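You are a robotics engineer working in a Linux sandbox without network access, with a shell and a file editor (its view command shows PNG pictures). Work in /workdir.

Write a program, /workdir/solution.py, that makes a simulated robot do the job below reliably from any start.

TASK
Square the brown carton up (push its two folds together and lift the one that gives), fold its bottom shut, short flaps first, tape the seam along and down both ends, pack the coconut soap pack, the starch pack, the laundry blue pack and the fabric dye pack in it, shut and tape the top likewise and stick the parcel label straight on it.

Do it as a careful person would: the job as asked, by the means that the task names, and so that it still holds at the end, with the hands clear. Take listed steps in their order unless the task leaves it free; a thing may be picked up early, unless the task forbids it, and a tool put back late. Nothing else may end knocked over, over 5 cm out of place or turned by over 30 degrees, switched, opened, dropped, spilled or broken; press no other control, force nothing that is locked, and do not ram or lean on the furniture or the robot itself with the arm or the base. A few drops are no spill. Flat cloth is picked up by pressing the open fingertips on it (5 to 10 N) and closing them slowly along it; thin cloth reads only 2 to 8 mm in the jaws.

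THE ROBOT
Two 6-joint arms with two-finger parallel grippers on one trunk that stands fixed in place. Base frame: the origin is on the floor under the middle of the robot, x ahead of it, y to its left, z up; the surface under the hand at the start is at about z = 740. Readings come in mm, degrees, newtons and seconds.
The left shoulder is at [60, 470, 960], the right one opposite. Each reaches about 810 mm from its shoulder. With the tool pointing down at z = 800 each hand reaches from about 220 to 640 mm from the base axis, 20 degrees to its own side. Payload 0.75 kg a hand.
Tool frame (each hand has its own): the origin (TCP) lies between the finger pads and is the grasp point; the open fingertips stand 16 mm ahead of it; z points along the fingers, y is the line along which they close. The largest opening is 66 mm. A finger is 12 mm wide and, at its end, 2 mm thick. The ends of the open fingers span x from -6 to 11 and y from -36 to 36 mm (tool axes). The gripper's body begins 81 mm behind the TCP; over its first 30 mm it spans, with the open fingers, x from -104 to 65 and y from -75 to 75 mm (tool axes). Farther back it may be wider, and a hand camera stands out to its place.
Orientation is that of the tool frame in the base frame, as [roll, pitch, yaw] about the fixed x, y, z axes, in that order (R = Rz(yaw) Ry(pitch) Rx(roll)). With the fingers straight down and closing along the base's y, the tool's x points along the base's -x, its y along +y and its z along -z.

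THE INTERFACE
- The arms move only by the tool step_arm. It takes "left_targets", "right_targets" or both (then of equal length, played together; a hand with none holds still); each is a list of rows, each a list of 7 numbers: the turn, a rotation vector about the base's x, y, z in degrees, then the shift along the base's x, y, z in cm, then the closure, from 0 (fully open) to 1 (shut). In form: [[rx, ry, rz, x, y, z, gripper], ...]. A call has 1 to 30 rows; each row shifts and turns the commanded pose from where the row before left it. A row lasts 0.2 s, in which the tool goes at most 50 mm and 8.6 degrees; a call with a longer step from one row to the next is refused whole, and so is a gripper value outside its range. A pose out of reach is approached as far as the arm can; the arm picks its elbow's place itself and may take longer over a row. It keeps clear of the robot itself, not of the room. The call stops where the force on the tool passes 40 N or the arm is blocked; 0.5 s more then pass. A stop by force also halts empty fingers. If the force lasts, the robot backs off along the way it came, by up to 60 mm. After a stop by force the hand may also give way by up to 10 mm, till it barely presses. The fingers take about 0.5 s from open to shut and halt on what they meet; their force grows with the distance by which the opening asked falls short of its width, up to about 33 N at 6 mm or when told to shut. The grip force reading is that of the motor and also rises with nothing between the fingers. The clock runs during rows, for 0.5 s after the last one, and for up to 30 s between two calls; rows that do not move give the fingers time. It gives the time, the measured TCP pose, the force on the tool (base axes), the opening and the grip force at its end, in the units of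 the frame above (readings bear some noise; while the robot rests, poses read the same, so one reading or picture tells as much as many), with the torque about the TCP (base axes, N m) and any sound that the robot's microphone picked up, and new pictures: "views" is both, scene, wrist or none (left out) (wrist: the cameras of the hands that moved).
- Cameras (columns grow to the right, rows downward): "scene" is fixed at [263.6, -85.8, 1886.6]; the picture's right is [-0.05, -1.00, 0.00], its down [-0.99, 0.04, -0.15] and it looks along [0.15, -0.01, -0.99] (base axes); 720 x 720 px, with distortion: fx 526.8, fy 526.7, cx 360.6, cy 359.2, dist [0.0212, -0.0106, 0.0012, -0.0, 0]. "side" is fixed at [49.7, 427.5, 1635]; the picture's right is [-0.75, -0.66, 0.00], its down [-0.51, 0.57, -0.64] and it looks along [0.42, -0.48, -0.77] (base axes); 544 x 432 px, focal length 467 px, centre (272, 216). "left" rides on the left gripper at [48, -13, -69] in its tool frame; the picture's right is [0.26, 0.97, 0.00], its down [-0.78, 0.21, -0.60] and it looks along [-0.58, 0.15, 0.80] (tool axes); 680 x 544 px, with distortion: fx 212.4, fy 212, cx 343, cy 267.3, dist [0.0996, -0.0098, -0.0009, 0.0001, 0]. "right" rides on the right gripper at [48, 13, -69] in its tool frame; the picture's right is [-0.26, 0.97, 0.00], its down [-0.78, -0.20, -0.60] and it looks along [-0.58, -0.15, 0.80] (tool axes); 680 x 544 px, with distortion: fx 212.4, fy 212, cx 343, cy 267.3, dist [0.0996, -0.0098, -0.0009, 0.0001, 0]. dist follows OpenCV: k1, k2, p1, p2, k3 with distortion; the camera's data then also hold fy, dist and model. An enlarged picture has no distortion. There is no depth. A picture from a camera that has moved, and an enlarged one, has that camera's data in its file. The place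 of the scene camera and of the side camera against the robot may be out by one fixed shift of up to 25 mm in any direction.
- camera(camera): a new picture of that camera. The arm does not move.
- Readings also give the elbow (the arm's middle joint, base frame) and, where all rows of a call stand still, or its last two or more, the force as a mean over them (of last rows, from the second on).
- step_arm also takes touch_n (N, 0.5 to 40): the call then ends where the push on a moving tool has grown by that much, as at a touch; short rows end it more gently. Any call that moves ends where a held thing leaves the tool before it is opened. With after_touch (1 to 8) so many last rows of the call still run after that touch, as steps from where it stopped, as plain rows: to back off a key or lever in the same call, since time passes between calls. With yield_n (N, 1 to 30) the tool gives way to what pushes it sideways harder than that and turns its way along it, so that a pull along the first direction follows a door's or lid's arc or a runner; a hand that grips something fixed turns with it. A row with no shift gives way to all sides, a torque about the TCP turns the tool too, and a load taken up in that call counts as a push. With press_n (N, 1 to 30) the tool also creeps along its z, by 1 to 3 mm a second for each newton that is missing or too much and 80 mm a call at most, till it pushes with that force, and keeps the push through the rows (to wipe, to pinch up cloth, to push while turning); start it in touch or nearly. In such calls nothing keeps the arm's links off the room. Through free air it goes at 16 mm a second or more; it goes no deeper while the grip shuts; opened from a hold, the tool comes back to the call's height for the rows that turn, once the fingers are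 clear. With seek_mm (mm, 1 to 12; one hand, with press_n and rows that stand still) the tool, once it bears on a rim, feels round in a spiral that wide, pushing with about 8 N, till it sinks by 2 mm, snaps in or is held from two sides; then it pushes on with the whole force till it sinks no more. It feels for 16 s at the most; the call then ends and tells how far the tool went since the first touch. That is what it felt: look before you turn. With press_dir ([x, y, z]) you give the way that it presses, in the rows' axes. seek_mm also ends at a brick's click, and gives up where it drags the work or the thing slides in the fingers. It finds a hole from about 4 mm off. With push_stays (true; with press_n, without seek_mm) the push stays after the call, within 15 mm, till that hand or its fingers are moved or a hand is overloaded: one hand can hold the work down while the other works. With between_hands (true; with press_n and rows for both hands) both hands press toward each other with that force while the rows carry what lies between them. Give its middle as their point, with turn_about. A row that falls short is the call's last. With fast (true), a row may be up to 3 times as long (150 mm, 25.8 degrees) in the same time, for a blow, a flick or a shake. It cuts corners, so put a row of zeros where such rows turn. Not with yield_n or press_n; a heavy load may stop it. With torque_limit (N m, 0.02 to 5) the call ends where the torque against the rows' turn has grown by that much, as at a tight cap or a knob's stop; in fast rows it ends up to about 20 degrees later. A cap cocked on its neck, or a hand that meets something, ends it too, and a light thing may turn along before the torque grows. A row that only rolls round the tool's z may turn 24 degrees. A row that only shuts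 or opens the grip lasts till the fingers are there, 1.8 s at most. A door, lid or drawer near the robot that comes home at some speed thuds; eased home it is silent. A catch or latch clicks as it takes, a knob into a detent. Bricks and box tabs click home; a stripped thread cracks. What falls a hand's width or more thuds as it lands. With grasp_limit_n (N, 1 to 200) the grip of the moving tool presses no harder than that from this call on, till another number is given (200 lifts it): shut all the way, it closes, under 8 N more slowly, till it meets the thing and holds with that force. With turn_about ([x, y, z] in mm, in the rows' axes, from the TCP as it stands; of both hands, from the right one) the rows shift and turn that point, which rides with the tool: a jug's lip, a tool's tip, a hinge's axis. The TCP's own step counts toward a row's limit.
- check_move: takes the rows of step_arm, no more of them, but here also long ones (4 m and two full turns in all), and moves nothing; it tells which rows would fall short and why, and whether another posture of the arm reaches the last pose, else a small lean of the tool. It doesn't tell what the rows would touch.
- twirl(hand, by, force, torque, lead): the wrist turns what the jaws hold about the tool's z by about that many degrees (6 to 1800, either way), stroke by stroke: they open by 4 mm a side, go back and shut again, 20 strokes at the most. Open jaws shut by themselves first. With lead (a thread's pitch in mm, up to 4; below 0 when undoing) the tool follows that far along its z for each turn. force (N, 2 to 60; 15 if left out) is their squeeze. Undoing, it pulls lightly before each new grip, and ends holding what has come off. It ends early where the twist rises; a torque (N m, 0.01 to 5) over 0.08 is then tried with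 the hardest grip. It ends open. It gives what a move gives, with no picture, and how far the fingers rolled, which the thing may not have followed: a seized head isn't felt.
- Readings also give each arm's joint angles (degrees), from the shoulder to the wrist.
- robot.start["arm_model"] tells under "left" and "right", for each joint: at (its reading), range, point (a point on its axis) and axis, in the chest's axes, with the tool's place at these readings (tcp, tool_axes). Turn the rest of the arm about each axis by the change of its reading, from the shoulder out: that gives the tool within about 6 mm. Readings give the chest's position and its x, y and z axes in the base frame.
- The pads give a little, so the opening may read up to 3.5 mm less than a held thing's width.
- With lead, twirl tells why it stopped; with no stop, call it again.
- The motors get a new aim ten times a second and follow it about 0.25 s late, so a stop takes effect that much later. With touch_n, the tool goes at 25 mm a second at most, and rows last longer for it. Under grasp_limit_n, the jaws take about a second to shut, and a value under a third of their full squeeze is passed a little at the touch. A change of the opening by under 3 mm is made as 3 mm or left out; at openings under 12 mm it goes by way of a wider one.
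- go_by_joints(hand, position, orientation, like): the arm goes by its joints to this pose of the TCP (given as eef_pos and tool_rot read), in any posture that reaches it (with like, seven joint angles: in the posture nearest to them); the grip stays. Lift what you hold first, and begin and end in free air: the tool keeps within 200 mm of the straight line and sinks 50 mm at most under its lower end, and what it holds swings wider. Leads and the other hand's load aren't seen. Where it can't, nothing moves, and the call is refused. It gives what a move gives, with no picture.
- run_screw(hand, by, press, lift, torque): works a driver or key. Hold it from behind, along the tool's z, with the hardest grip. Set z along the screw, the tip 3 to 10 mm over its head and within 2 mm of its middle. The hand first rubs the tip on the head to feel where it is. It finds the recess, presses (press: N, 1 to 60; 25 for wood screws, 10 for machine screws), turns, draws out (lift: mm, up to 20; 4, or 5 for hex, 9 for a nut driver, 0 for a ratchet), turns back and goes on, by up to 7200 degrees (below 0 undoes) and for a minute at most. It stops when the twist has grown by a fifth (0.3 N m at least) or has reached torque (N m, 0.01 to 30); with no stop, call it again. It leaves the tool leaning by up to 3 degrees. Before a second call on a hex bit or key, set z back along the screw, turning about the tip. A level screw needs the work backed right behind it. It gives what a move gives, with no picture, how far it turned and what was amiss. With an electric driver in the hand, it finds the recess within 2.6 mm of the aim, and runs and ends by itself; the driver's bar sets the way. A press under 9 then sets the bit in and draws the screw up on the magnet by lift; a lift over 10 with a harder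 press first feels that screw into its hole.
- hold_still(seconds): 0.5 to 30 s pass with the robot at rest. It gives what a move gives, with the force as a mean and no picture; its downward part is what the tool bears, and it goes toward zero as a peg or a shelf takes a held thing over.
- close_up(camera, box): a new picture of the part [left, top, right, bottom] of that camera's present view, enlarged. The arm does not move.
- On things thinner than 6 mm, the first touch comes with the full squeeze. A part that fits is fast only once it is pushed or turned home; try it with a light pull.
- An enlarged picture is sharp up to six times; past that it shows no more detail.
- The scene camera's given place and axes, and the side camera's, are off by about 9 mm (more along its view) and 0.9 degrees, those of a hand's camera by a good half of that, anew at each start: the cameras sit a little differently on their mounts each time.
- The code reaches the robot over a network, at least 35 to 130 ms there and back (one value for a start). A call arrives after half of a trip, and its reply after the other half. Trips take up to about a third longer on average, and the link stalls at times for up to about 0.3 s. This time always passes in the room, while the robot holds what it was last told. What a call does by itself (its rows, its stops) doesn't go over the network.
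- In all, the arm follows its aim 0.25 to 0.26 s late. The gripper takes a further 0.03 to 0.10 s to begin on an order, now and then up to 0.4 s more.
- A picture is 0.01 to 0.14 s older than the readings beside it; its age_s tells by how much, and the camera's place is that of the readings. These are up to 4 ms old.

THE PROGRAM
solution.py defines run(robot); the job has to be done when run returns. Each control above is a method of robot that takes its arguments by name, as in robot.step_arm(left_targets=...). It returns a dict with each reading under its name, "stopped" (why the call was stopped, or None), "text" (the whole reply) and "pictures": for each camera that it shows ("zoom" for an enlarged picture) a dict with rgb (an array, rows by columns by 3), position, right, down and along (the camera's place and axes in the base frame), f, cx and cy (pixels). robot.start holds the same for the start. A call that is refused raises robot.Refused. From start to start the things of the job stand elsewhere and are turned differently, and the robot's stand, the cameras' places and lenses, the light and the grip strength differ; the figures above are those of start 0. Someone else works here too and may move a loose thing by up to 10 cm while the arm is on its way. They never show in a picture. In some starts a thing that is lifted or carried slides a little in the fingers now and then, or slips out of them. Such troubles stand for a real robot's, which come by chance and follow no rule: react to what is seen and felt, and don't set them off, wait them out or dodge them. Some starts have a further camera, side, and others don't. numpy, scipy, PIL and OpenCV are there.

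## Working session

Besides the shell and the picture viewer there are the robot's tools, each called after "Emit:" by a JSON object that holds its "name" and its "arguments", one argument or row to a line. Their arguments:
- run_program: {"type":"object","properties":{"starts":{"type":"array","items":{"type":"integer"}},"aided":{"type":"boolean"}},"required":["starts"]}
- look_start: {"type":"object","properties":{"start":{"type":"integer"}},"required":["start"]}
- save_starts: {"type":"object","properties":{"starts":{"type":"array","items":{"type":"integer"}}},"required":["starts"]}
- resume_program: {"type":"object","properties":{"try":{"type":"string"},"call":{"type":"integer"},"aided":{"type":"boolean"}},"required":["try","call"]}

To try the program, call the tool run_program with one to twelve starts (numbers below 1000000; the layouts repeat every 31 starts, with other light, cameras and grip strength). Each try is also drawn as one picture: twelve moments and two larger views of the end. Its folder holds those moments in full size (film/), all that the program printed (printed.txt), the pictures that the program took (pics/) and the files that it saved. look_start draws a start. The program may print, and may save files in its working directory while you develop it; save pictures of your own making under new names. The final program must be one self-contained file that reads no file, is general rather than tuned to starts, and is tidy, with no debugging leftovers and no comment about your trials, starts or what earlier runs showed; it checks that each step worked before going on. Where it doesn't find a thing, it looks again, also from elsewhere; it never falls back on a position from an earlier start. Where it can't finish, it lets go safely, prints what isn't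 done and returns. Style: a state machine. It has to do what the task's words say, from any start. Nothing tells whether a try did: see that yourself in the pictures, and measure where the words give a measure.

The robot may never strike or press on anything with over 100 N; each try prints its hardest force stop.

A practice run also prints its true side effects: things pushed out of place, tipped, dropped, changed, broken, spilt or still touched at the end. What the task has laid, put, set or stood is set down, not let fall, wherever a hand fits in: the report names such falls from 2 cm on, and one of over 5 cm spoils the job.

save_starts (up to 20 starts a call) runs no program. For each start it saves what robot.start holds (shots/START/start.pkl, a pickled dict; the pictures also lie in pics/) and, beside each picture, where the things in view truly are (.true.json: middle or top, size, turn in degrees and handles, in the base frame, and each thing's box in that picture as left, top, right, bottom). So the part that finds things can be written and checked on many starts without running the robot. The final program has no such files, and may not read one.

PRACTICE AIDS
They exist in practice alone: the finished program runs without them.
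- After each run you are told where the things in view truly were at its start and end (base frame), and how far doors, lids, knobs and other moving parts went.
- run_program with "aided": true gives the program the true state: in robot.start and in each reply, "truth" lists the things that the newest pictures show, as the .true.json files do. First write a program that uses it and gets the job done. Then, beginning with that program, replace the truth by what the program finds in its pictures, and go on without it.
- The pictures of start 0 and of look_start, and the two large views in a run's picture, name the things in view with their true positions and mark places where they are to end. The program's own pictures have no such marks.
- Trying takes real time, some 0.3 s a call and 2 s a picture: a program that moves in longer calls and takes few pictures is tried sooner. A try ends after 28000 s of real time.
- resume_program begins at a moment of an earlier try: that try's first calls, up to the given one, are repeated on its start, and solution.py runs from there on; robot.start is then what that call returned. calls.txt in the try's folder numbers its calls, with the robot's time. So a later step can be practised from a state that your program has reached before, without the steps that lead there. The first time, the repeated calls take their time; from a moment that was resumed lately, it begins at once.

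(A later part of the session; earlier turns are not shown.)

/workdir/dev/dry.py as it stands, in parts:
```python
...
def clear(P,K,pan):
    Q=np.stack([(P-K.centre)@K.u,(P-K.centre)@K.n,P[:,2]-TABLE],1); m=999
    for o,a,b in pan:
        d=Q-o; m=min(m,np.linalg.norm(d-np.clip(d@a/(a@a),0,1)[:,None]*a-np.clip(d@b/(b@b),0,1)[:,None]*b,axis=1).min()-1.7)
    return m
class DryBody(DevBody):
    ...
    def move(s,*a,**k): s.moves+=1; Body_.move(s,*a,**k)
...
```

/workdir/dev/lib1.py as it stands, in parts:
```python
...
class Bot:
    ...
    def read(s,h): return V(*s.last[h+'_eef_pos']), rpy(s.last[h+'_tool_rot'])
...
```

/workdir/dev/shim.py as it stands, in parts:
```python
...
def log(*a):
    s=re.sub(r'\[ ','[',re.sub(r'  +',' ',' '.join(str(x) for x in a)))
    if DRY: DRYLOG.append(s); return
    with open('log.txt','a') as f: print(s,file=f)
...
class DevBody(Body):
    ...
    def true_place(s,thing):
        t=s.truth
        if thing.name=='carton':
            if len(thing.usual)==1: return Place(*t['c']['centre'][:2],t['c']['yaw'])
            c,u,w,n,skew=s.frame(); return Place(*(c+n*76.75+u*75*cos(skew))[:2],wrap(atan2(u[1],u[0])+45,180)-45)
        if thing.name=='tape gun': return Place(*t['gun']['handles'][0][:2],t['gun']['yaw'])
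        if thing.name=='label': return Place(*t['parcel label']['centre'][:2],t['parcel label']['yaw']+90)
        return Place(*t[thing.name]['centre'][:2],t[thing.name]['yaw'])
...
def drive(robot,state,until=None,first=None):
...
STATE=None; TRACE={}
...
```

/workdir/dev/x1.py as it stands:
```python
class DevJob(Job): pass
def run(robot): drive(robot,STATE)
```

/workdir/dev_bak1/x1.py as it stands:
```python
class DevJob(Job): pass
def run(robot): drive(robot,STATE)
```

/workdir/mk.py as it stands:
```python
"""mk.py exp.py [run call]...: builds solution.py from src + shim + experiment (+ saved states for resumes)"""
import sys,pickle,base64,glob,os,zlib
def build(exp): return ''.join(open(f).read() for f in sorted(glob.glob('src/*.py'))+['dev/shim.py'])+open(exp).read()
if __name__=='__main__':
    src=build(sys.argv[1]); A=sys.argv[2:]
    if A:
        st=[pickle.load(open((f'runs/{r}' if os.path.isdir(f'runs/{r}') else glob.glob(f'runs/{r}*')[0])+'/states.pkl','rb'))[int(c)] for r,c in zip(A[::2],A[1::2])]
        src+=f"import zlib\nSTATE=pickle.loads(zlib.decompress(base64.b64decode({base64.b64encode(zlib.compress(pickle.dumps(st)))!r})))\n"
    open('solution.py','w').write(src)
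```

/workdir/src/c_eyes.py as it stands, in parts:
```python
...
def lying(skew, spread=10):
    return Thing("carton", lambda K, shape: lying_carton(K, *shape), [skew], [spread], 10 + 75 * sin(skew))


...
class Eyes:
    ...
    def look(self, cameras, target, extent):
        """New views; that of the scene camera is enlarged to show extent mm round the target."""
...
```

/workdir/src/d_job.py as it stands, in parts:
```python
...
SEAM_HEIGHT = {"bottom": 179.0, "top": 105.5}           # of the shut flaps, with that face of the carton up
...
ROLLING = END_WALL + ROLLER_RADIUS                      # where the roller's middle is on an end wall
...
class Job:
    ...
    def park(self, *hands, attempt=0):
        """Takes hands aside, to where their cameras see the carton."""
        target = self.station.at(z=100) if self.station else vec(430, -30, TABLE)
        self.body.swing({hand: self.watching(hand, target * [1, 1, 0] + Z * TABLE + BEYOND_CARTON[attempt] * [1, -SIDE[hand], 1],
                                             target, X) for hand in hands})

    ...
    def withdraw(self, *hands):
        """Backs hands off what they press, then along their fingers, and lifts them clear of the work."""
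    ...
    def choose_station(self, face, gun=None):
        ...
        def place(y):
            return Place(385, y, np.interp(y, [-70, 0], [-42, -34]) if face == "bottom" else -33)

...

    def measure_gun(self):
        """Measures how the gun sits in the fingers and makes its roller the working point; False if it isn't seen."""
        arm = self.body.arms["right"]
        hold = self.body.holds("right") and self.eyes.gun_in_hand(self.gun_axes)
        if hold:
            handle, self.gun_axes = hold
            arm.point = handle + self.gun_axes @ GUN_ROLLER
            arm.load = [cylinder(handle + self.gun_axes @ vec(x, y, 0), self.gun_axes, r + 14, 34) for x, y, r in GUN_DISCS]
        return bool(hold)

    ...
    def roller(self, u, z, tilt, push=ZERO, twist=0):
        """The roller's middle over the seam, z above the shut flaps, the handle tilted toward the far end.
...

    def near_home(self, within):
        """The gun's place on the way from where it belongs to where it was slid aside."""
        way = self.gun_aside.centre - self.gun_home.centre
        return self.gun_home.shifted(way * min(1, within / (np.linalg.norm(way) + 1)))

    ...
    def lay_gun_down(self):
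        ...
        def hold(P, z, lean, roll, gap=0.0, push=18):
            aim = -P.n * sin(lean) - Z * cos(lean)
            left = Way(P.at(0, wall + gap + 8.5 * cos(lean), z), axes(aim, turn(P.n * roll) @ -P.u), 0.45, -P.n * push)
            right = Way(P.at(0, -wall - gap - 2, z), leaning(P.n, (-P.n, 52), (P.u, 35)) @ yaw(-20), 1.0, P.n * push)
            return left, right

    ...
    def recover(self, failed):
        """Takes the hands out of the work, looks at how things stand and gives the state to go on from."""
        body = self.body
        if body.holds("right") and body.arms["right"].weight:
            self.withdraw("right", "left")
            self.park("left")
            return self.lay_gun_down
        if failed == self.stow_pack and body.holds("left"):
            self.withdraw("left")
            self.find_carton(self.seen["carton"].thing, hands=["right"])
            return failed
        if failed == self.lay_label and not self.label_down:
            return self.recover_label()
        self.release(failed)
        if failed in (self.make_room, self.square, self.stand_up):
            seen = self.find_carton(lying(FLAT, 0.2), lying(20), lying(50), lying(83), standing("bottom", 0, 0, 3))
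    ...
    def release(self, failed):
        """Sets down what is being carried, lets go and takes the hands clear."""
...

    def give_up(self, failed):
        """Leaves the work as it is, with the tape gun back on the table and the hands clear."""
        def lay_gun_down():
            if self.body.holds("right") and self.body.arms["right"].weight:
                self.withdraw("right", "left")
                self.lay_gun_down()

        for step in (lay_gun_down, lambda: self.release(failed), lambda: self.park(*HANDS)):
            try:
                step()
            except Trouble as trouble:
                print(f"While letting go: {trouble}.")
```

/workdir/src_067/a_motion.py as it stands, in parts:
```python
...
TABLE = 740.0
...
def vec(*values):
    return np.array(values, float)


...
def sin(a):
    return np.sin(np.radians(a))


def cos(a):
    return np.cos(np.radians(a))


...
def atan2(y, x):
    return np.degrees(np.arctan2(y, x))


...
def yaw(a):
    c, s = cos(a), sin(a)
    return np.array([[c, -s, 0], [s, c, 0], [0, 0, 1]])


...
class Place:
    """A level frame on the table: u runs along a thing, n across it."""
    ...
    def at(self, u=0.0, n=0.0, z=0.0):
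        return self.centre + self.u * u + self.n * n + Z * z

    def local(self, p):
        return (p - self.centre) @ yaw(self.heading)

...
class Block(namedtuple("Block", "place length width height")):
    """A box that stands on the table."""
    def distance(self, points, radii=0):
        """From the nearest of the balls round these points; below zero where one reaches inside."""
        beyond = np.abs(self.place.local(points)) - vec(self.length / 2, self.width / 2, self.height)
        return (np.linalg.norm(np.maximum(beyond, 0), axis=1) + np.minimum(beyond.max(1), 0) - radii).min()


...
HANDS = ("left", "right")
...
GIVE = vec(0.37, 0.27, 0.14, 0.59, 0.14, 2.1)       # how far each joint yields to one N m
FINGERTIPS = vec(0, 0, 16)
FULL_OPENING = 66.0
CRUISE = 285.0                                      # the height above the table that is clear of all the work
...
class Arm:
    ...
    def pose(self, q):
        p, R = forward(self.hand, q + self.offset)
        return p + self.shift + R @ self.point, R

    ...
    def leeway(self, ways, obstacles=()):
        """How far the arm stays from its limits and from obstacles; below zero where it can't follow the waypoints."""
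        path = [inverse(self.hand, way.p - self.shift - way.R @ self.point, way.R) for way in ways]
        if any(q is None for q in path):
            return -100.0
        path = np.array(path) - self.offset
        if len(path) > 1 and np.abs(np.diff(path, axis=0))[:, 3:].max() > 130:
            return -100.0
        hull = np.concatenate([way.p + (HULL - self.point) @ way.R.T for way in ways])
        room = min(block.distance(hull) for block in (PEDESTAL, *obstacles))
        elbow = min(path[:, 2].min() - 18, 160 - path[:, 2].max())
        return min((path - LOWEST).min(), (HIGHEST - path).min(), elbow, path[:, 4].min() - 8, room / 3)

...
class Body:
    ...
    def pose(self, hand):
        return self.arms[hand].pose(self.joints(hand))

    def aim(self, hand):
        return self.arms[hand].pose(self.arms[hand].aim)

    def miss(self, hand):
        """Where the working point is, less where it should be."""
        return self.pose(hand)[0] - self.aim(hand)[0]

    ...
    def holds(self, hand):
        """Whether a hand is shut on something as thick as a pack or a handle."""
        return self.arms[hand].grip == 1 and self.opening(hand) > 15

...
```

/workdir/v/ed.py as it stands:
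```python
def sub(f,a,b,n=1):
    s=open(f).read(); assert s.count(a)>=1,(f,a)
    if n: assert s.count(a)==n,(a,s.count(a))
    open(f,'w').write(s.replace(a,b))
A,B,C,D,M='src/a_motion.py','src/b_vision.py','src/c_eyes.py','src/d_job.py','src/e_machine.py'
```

```bash
cd /workdir
cat > v/e6.py <<'E'
exec(open('v/ed.py').read())
sub(A,"elbow = min(path[:, 2].min() - 18, 160 - path[:, 2].max())","elbow = min(np.interp(path[:, 2].min(), *STRETCH), 160 - path[:, 2].max())")
sub(A,"FINGERTIPS = vec(0, 0, 16)\n","STRETCH = (0, 18, 40, 60), (-18, 0, 6, 42)          # leeway by elbow angle: a straight arm reads its friction as force\nFINGERTIPS = vec(0, 0, 16)\n")
sub(D,'if face == "bottom" else -33)','if face == "bottom" else -31)')
sub(D,'''    def near_home(self, within):''','''    def lift_gun_clear(self):
        """Takes the gun off the carton from wherever its roller is, and the left hand after it."""
        body, K, top = self.body, self.carton, SEAM_HEIGHT[self.face]
        p, R = body.aim("right")
        if Block(K, 400, 240, top + 40).distance(p[None]) < 0:
            (u, _, z), nose = K.local(p) - Z * top, R @ self.gun_axes[:, 0]
            u += 25 * np.sign(u) * (z < 5)
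            body.move({"right": [self.roller(u, z + 10, min(38, atan2(nose @ K.u, -nose[2]))), self.roller(u, 60, 5)]}, 12)
            self.withdraw("left")
            self.park("left")
            body.move({"right": self.roller(ROLLING + 30, 60, 8)})
        else:
            self.withdraw("right", "left")
            self.park("left")

    def near_home(self, within):''')
sub(D,'''        if body.holds("right") and body.arms["right"].weight:
            self.withdraw("right", "left")
            self.park("left")
            return self.lay_gun_down
''','''        if self.carries_gun():
            self.lift_gun_clear()
            return self.lay_gun_down
''')
sub(D,'''    def measure_gun(self):''','''    def carries_gun(self):
        return self.body.holds("right") and self.body.arms["right"].weight > 0

    def measure_gun(self):''')
s=open(D).read(); a=s.index('    def give_up')
open(D,'w').write(s[:a]+'''    def give_up(self, failed):
        """Leaves the work as it is, with the tape gun back on the table and the hands clear."""
        for _ in range(4):
            try:
                if self.carries_gun():
                    self.lift_gun_clear()
                    self.lay_gun_down()
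                self.release(failed)
                self.park(*HANDS)
                return
            except Trouble as trouble:
                print(f"While letting go: {trouble}.")
''')
E
cp -r src /tmp/src_old; python3 dev/dry.py dev/x1.py "TURN=3;TWIST=8;SHOW='{k[2:]:v[0] for k,v in b.where.items() if k[:2]==\"o_\"},job.folds[1:3],chr(10)'" > /tmp/d0.txt; python3 v/e6.py;  python3 dev/dry.py dev/x1.py "TURN=3;TWIST=8;SHOW='{k[2:]:v[0] for k,v in b.where.items() if k[:2]==\"o_\"},job.folds[1:3],chr(10)'" > /tmp/d4.txt; python3 - <<'E'
import re
def load(f):
    s=open(f).read(); return {int(i):eval(x) for i,x in re.findall(r"(\d+) (\(\{.*?'\\n'\))",s)}
a,b=load('/tmp/d0.txt'),load('/tmp/d4.txt'); print(len(a),len(b))
for i in a:
    d=[(k[:14],a[i][0][k],b[i][0].get(k)) for k in a[i][0] if a[i][0][k]!=b[i][0].get(k) and 'short' not in k]+([(a[i][1],b[i][1])] if a[i][1]!=b[i][1] else [])
    if d: print(i,*d)
print({i:b[i][1] for i in b if b[i][1]!=(0,0)},b[0][0])
E
grep "reach 5[89]\|reach 6" /tmp/d4.txt | cut -c1-90
```

```text
31 31
6 ('fetch_pack', (0, 0, 0, 0), (0, 0, 0, 80))
11 ('fetch_pack', (16, -8, 180, 0), (16, -8, 180, 80))
14 ((0, 0), (-30, 0))
20 ((0, 0), (-30, 0))
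26 ('fetch_pack', (16, -8, 180, 0), (16, 0, 180, 0))
{2: (-30, 0), 3: (30, 0), 4: (-35, 10), 5: (-30, 0), 7: (-35, 10), 8: (-30, 0), 9: (-30, 0), 10: (-30, 0), 11: (-35, 10), 12: (30, 0), 14: (-30, 0), 15: (-35, 10), 17: (30, 0), 18: (-35, 10), 20: (-30, 0), 25: (-30, 0), 26: (30, 0), 27: (-35, 10), 29: (-35, 10), 30: (-30, 0)} {'stand_up': (26, -40), 'fold_short_flaps': 20, 'fold_long_flaps': 0, 'fetch_gun': -2, 'lay_gun_down': -2, 'turn_over': -1, 'fetch_pack': (0, 0, 0, 0), 'stow_pack': -2, 'fetch_label': (30, 35)}
calibrateB reach 582(5) q3 140(19) marg 12(19) q5 21(25) gap 671(0) low 101(20) 
squareB reach 589(25) q3 150(25) marg 10(11) q5 14(25) gap 211(23) low 49(7) 
fold_short_flapsB reach 587(9) q3 122(14) marg 27(0) q5 43(14) gap -1(14) low 170(14) box 
check_seamB reach 585(14) q3 139(14) marg 25(14) q5 24(0) gap 334(1) low 109(14) box 102(0
turn_overB reach 581(0) q3 133(0) marg 7(0) q5 36(0) gap 151(0) low 61(9) box 50(9) 
fetch_packT reach 587(24) q3 142(26) marg 4(24) q5 14(21) low 59(0) box 18(0) 
stow_packT reach 586(0) q3 125(26) marg 10(0) q5 35(25) gap 457(0) low 83(9) box 0(0) ('le
fold_short_flapsT reach 584(0) q3 123(25) marg 21(9) q5 39(25) gap -1(25) low 99(25) box 2
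lay_labelT reach 586(25) q3 123(25) marg 9(25) q5 33(8) gap 23(0) low 76(0) box 86(1) hand
```

```bash
cd /workdir && cat > dev/x6.py <<'E'
class DevJob(Job): pass
_play=DevBody.play
def play(s,paths):
    if s.cur!='square' or s.quiet or s.aim('right')[0][2]<TABLE+20 or s.aim('right')[0][2]>TABLE+170: return _play(s,paths)
    N=len(paths['right']); s.quiet=True
    for i in range(0,N,5):
        _play(s,{h:p[i:i+5] for h,p in paths.items()})
        e=s.job.eyes; e.keep=False; v=e.look(['scene'],s.job.folds.K.at(40,0,60),260)[0]; e.keep=True; Image.fromarray(np.clip(v.rgb,0,255).astype('u1')).save(f'g{s.n:03d}.png')
        t=s.truth; T=s.true_place(lying(2)); A,B=e.gauge; T=Place(*A.at(*B.local(T.centre)[:2])[:2],T.heading+A.heading-B.heading)
        a=np.mean([t[k]['now'] if 'left' in k or 'right' in k else 180-t[k]['now'] for k in t if k.endswith(' wall') and t[k]['n']==s.n]); K=s.job.folds.K
        l,r=[T.local(s.pose(h)[0]) for h in HANDS]; r=r-vec(110,0,3.5); l=l-vec(-110,0,3.5)
        log(f"#{s.n} a{a:.0f} K{K.local(T.centre)[:2].round()} {T.heading-K.heading:.0f} z{t['c']['centre'][2]:.0f} tilt{t['c']['tilt']} | r rad {r[0]*cos(a)+r[2]*sin(a):.0f} out {r[0]*sin(a)-r[2]*cos(a):.0f} n {r[1]:.0f} | l rad {l[0]*cos(a)+l[2]*sin(a):.0f} out {-l[0]*sin(a)+l[2]*cos(a):.0f} n {l[1]:.0f} e{(s.miss('left')@yaw(K.heading)).round()}{(s.miss('right')@yaw(K.heading)).round()}")
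    s.quiet=False
DevBody.play=play
def run(robot): drive(robot,STATE,until=lambda j,n:n in('stand_up','recover'))
E
python3 mk.py dev/x6.py 069_start73 63
```

```text
(no output)
```

Emit:
{"name": "resume_program", "arguments": {
  "try": "069_start73",
  "call": 63,
  "aided": true
}}

```text
start 73: the program ran to its end; ended at 202 s after 74 calls; force stops 0; side effects: none; picture: runs/070_start73/film.png
truly, at the start (base frame, mm): brown carton middle [497.0, 38.0, 742.0], turned -121.0 degrees; coconut soap pack middle [542.0, 350.0, 762.0], turned 38.0 degrees; brown carton inside top [459.0, 61.0, 818.0], turned -121.0 degrees; starch pack middle [596.0, 281.0, 761.0], turned 38.0 degrees; laundry blue pack middle [642.0, 429.0, 759.0], turned 38.0 degrees; fabric dye pack middle [696.0, 360.0, 758.0], turned 38.0 degrees; parcel label middle [420.0, -494.0, 815.0], turned -68.0 degrees; brown carton back bottom flap middle [343.0, -44.0, 751.0], turned to 0.0 degrees (shut 90.0, open 0.0); brown carton back wall middle [419.0, -90.0, 751.0], turned to 178.0 degrees (shut 90.0, open 0.0); brown carton back top flap middle [495.0, -136.0, 751.0], turned to 0.0 degrees (shut 90.0, open 0.0); brown carton front bottom flap middle [421.0, 84.0, 742.0], turned to 0.0 degrees (shut 90.0, open 0.0); orange t-shirt middle [454.0, 684.0, 776.0], its own corners (two of the hem, then the upper outer ends) [[375.0, 680.0, 745.0], [447.0, 688.0, 745.0], [503.0, 586.0, 745.0], [399.0, 761.0, 745.0]], the middle of its top edge [538.0, 661.0, 749.0], 20% lying open; brown carton left bottom flap middle [442.0, 112.0, 748.0], turned to 0.0 degrees (shut 90.0, open 0.0); white wash basket middle [451.0, 675.0, 780.0], turned -90.0 degrees; brown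 carton left wall middle [515.0, 68.0, 748.0], turned to 2.0 degrees (shut 90.0, open 0.0); brown carton front top flap middle [573.0, -8.0, 742.0], turned to 0.0 degrees (shut 90.0, open 0.0)
truly, at the end (base frame, mm): brown carton middle [473.0, -12.0, 742.0], turned -122.0 degrees; coconut soap pack middle [542.0, 350.0, 762.0], turned 38.0 degrees; brown carton inside top [435.0, 12.0, 818.0], turned -122.0 degrees; starch pack middle [596.0, 281.0, 761.0], turned 38.0 degrees; laundry blue pack middle [642.0, 429.0, 759.0], turned 38.0 degrees; fabric dye pack middle [696.0, 360.0, 758.0], turned 38.0 degrees; parcel label middle [420.0, -494.0, 815.0], turned -68.0 degrees; label feeder middle [444.0, -485.0, 777.0], turned -68.0 degrees; brown carton back bottom flap middle [396.0, 33.0, 895.0], turned to 0.0 degrees (shut 90.0, open 0.0); blue tape gun middle [504.0, -292.0, 769.0], turned 14.0 degrees; brown carton left bottom flap middle [459.0, 127.0, 819.0], turned to 0.0 degrees (shut 90.0, open 0.0); brown carton right top flap middle [484.0, -153.0, 818.0], turned to -0.0 degrees (shut 90.0, open 0.0); brown carton back wall middle [471.0, -15.0, 895.0], turned to 91.5 degrees (shut 90.0, open 0.0); brown carton right wall middle [412.0, -108.0, 819.0], turned to 88.5 degrees (shut 90.0, open 0.0); brown carton left wall middle [531.0, 82.0, 819.0], turned to 88.5 degrees (shut 90.0, open 0.0); brown carton back top flap middle [546.0, -62.0, 895.0], turned to 0.0 degrees (shut 90.0, open 0.0)
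truly, parts that move: brown carton back bottom flap turns from 90 (shut) to 0 (open) degrees: 0 at the start, 0 to 0 on the way, 0 at the end; brown carton back wall turns from 90 (shut) to 0 (open) degrees: 178 at the start, 45.6 to 178 on the way, 91.5 at the end; brown carton back top flap turns from 90 (shut) to 0 (open) degrees: 0 at the start, 0 to 0 on the way, 0 at the end; brown carton front bottom flap turns from 90 (shut) to 0 (open) degrees: 0 at the start, 0 to 0.2 on the way, 0.1 at the end; brown carton left bottom flap turns from 90 (shut) to 0 (open) degrees: 0 at the start, 0 to 0 on the way, 0 at the end; brown carton left wall turns from 90 (shut) to 0 (open) degrees: 2 at the start, 2 to 134.4 on the way, 88.5 at the end; brown carton front top flap turns from 90 (shut) to 0 (open) degrees: 0 at the start, 0 to 0 on the way, 0 at the end; brown carton left top flap turns from 90 (shut) to 0 (open) degrees: 0 at the start, 0 to 0 on the way, 0 at the end
```

```bash
cd /workdir; wc -l src/*.py; cat runs/070_start73/log.txt | head -150
```

```text
   428 src/a_motion.py
   216 src/b_vision.py
   265 src/c_eyes.py
  1050 src/d_job.py
    21 src/e_machine.py
  1980 total
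== square @63 t122
 conf#67 carton [503 36] -121 [1] s0.88 d0.2 err [0.2 0.1] 0.1 | bW178
 conf#68 tape gu [425 -333] 14 s0.97 d0.3 err [1.3 -0.1] -0.2
#70 a2 K[0. 0.] -0 z742 tilt0 | r rad 160 out -23 n -37 | l rad -8 out 30 n -37 e[1. -1. 1.][0. -3. -0.]
#72 a2 K[0. 0.] -0 z742 tilt0 | r rad 159 out 0 n -37 | l rad -7 out 6 n -36 e[2. -1. 1.][0. -2. -0.]
#73 l p[535 155 743] e[1 -2 9] F[-19 10 12] g0 r p[332 -176 743] e[-2 0 7] F[-9 -9 34] g13
#74 l p[531 155 744] e[-1 1 1] F[14 -6 -6] g0 r p[338 -170 748] e[-1 -1 -2] F[-7 -8 4] g13
#75 l p[531 155 744] e[-1 1 0] F[13 -5 -6] g0 r p[338 -169 751] e[-1 0 -1] F[-8 -9 3] g13
#76 l p[530 152 744] e[1 3 0] F[25 6 0] g0 r p[341 -162 749] e[-6 -7 -3] F[-19 -27 10] g13
#77 r p[342 -160 766] e[-7 -9 -8] F[-14 -20 -9] g13
#79 a15 K[-6. 1.] 1 z742 tilt0 | r rad 145 out -2 n -40 | l rad -3 out 1 n -36 e[-9. -1. 0.][14. -0. -11.]
#81 a27 K[-5. 1.] 1 z742 tilt0 | r rad 146 out -4 n -39 | l rad -1 out 2 n -36 e[-6. -2. 1.][8. 0. -5.]
#83 a35 K[-4. 1.] -0 z742 tilt0 | r rad 147 out -3 n -35 | l rad -0 out 3 n -37 e[-6. -0. 2.][3. 1. -1.]
#85 a47 K[-5. 2.] -0 z743 tilt0 | r rad 148 out -4 n -36 | l rad -1 out 4 n -37 e[-9. -0. 2.][3. 0. -1.]
#87 a59 K[-5. 2.] -0 z743 tilt1 | r rad 149 out -3 n -35 | l rad 0 out 4 n -37 e[-9. -0. 2.][1. 2. 2.]
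#89 a66 K[-5. 2.] -0 z743 tilt1 | r rad 150 out -3 n -34 | l rad 1 out 6 n -37 e[-10. 0. 3.][-1. 2. 4.]
#91 a77 K[-5. 2.] -0 z749 tilt4 | r rad 151 out 4 n -34 | l rad 12 out 7 n -37 e[-9. 0. -1.][-2. 2. 6.]
#93 a89 K[-5. 2.] -0 z756 tilt7 | r rad 152 out 14 n -35 | l rad 27 out 3 n -37 e[-6. -0. -1.][-2. 1. 8.]
#95 a91 K[-6. 1.] -0 z742 tilt0 | r rad 154 out -4 n -35 | l rad 47 out 5 n -37 e[-5. -0. 0.][-3. 1. 10.]
#97 a97 K[-6. 1.] -0 z742 tilt0 | r rad 155 out -4 n -35 | l rad 60 out 5 n -37 e[-4. -0. 1.][-4. 2. 11.]
#99 a90 K[24. 3.] -0 z742 tilt0 | r rad 153 out -5 n -36 | l rad 54 out 6 n -39 e[-15. -0. -5.][-3. 1. 11.]
#101 a89 K[69. 4.] -0 z742 tilt0 | r rad 154 out -4 n -36 | l rad 54 out 6 n -38 e[-17. 2. -5.][-3. 3. 12.]
#103 a98 K[69. 4.] -0 z742 tilt0 | r rad 154 out -3 n -36 | l rad 89 out 22 n -40 e[-0. -1. -4.][-8. 3. 18.]
#105 a100 K[69. 4.] -0 z742 tilt0 | r rad 155 out -3 n -36 | l rad 150 out 49 n -41 e[-1. -1. -4.][-9. 3. 19.]
#107 a102 K[69. 4.] -0 z742 tilt0 | r rad 155 out -3 n -36 | l rad 216 out 70 n -41 e[-1. -1. -0.][-10. 3. 19.]
#109 a103 K[69. 4.] -0 z742 tilt0 | r rad 155 out -3 n -36 | l rad 242 out 76 n -40 e[-0. -1. 1.][-9. 3. 19.]
#111 a113 K[70. 3.] -0 z742 tilt0 | r rad 156 out -1 n -36 | l rad 252 out 34 n -39 e[-1. -1. 1.][-11. 2. 23.]
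#113 a125 K[65. 4.] -0 z742 tilt0 | r rad 125 out 1 n -38 | l rad 251 out -25 n -40 e[-2. -1. 1.][-1. 1. -0.]
#115 a134 K[65. 4.] -0 z742 tilt0 | r rad 124 out 2 n -37 | l rad 245 out -64 n -40 e[-2. -0. 1.][-1. 2. 0.]
#118 a119 K[57. 5.] -1 z742 tilt0 | r rad 120 out 1 n -37 | l rad 248 out -6 n -45 e[-2. -0. 0.][-1. 2. -3.]
#120 a103 K[55. 5.] -1 z742 tilt0 | r rad 127 out -1 n -37 | l rad 239 out 62 n -45 e[-2. -0. 0.][-1. 2. -2.]
#122 a89 K[55. 5.] -1 z742 tilt0 | r rad 134 out -1 n -36 | l rad 217 out 118 n -45 e[-1. -0. -0.][-1. 2. -2.]
#124 a88 K[55. 5.] -1 z742 tilt0 | r rad 141 out 29 n -37 | l rad 215 out 121 n -45 e[-2. -0. 0.][-1. 1. -1.]
#126 a88 K[55. 5.] -1 z742 tilt0 | r rad 143 out 42 n -37 | l rad 215 out 121 n -45 e[-2. -0. 0.][-1. 1. -1.]
#128 a88 K[55. 5.] -1 z742 tilt0 | r rad 146 out 102 n -34 | l rad 215 out 121 n -45 e[-2. -0. 0.][-2. 2. 1.]
#130 a88 K[55. 5.] -1 z742 tilt0 | r rad 206 out 135 n -33 | l rad 216 out 121 n -45 e[-1. -0. 0.][-1. 3. 0.]
#132 a88 K[55. 5.] -1 z742 tilt0 | r rad 219 out 141 n -33 | l rad 215 out 121 n -45 e[-1. -0. -1.][-1. 3. 1.]
 see#136 carton [479 -13] -122 [89] s0.98 d0.1 err [-0.7 0.3] 0.1 | bW92 lW88 rW88
== stand_up @136 t200
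== end @136 t200
UNDONE ['fold the bottom shut', 'tape the bottom', 'pack the coconut soap pack', 'pack the starch pack', 'pack the laundry blue pack', 'pack the fabric dye pack', 'fold the top shut', 'tape the top', 'put the tape gun back', 'stick the label on']
 T bW92 lW88 rW88 ('c', [473, -12, 742], -122.0, 0) ('gun', [504, -292, 769], 14.0, 0)
```

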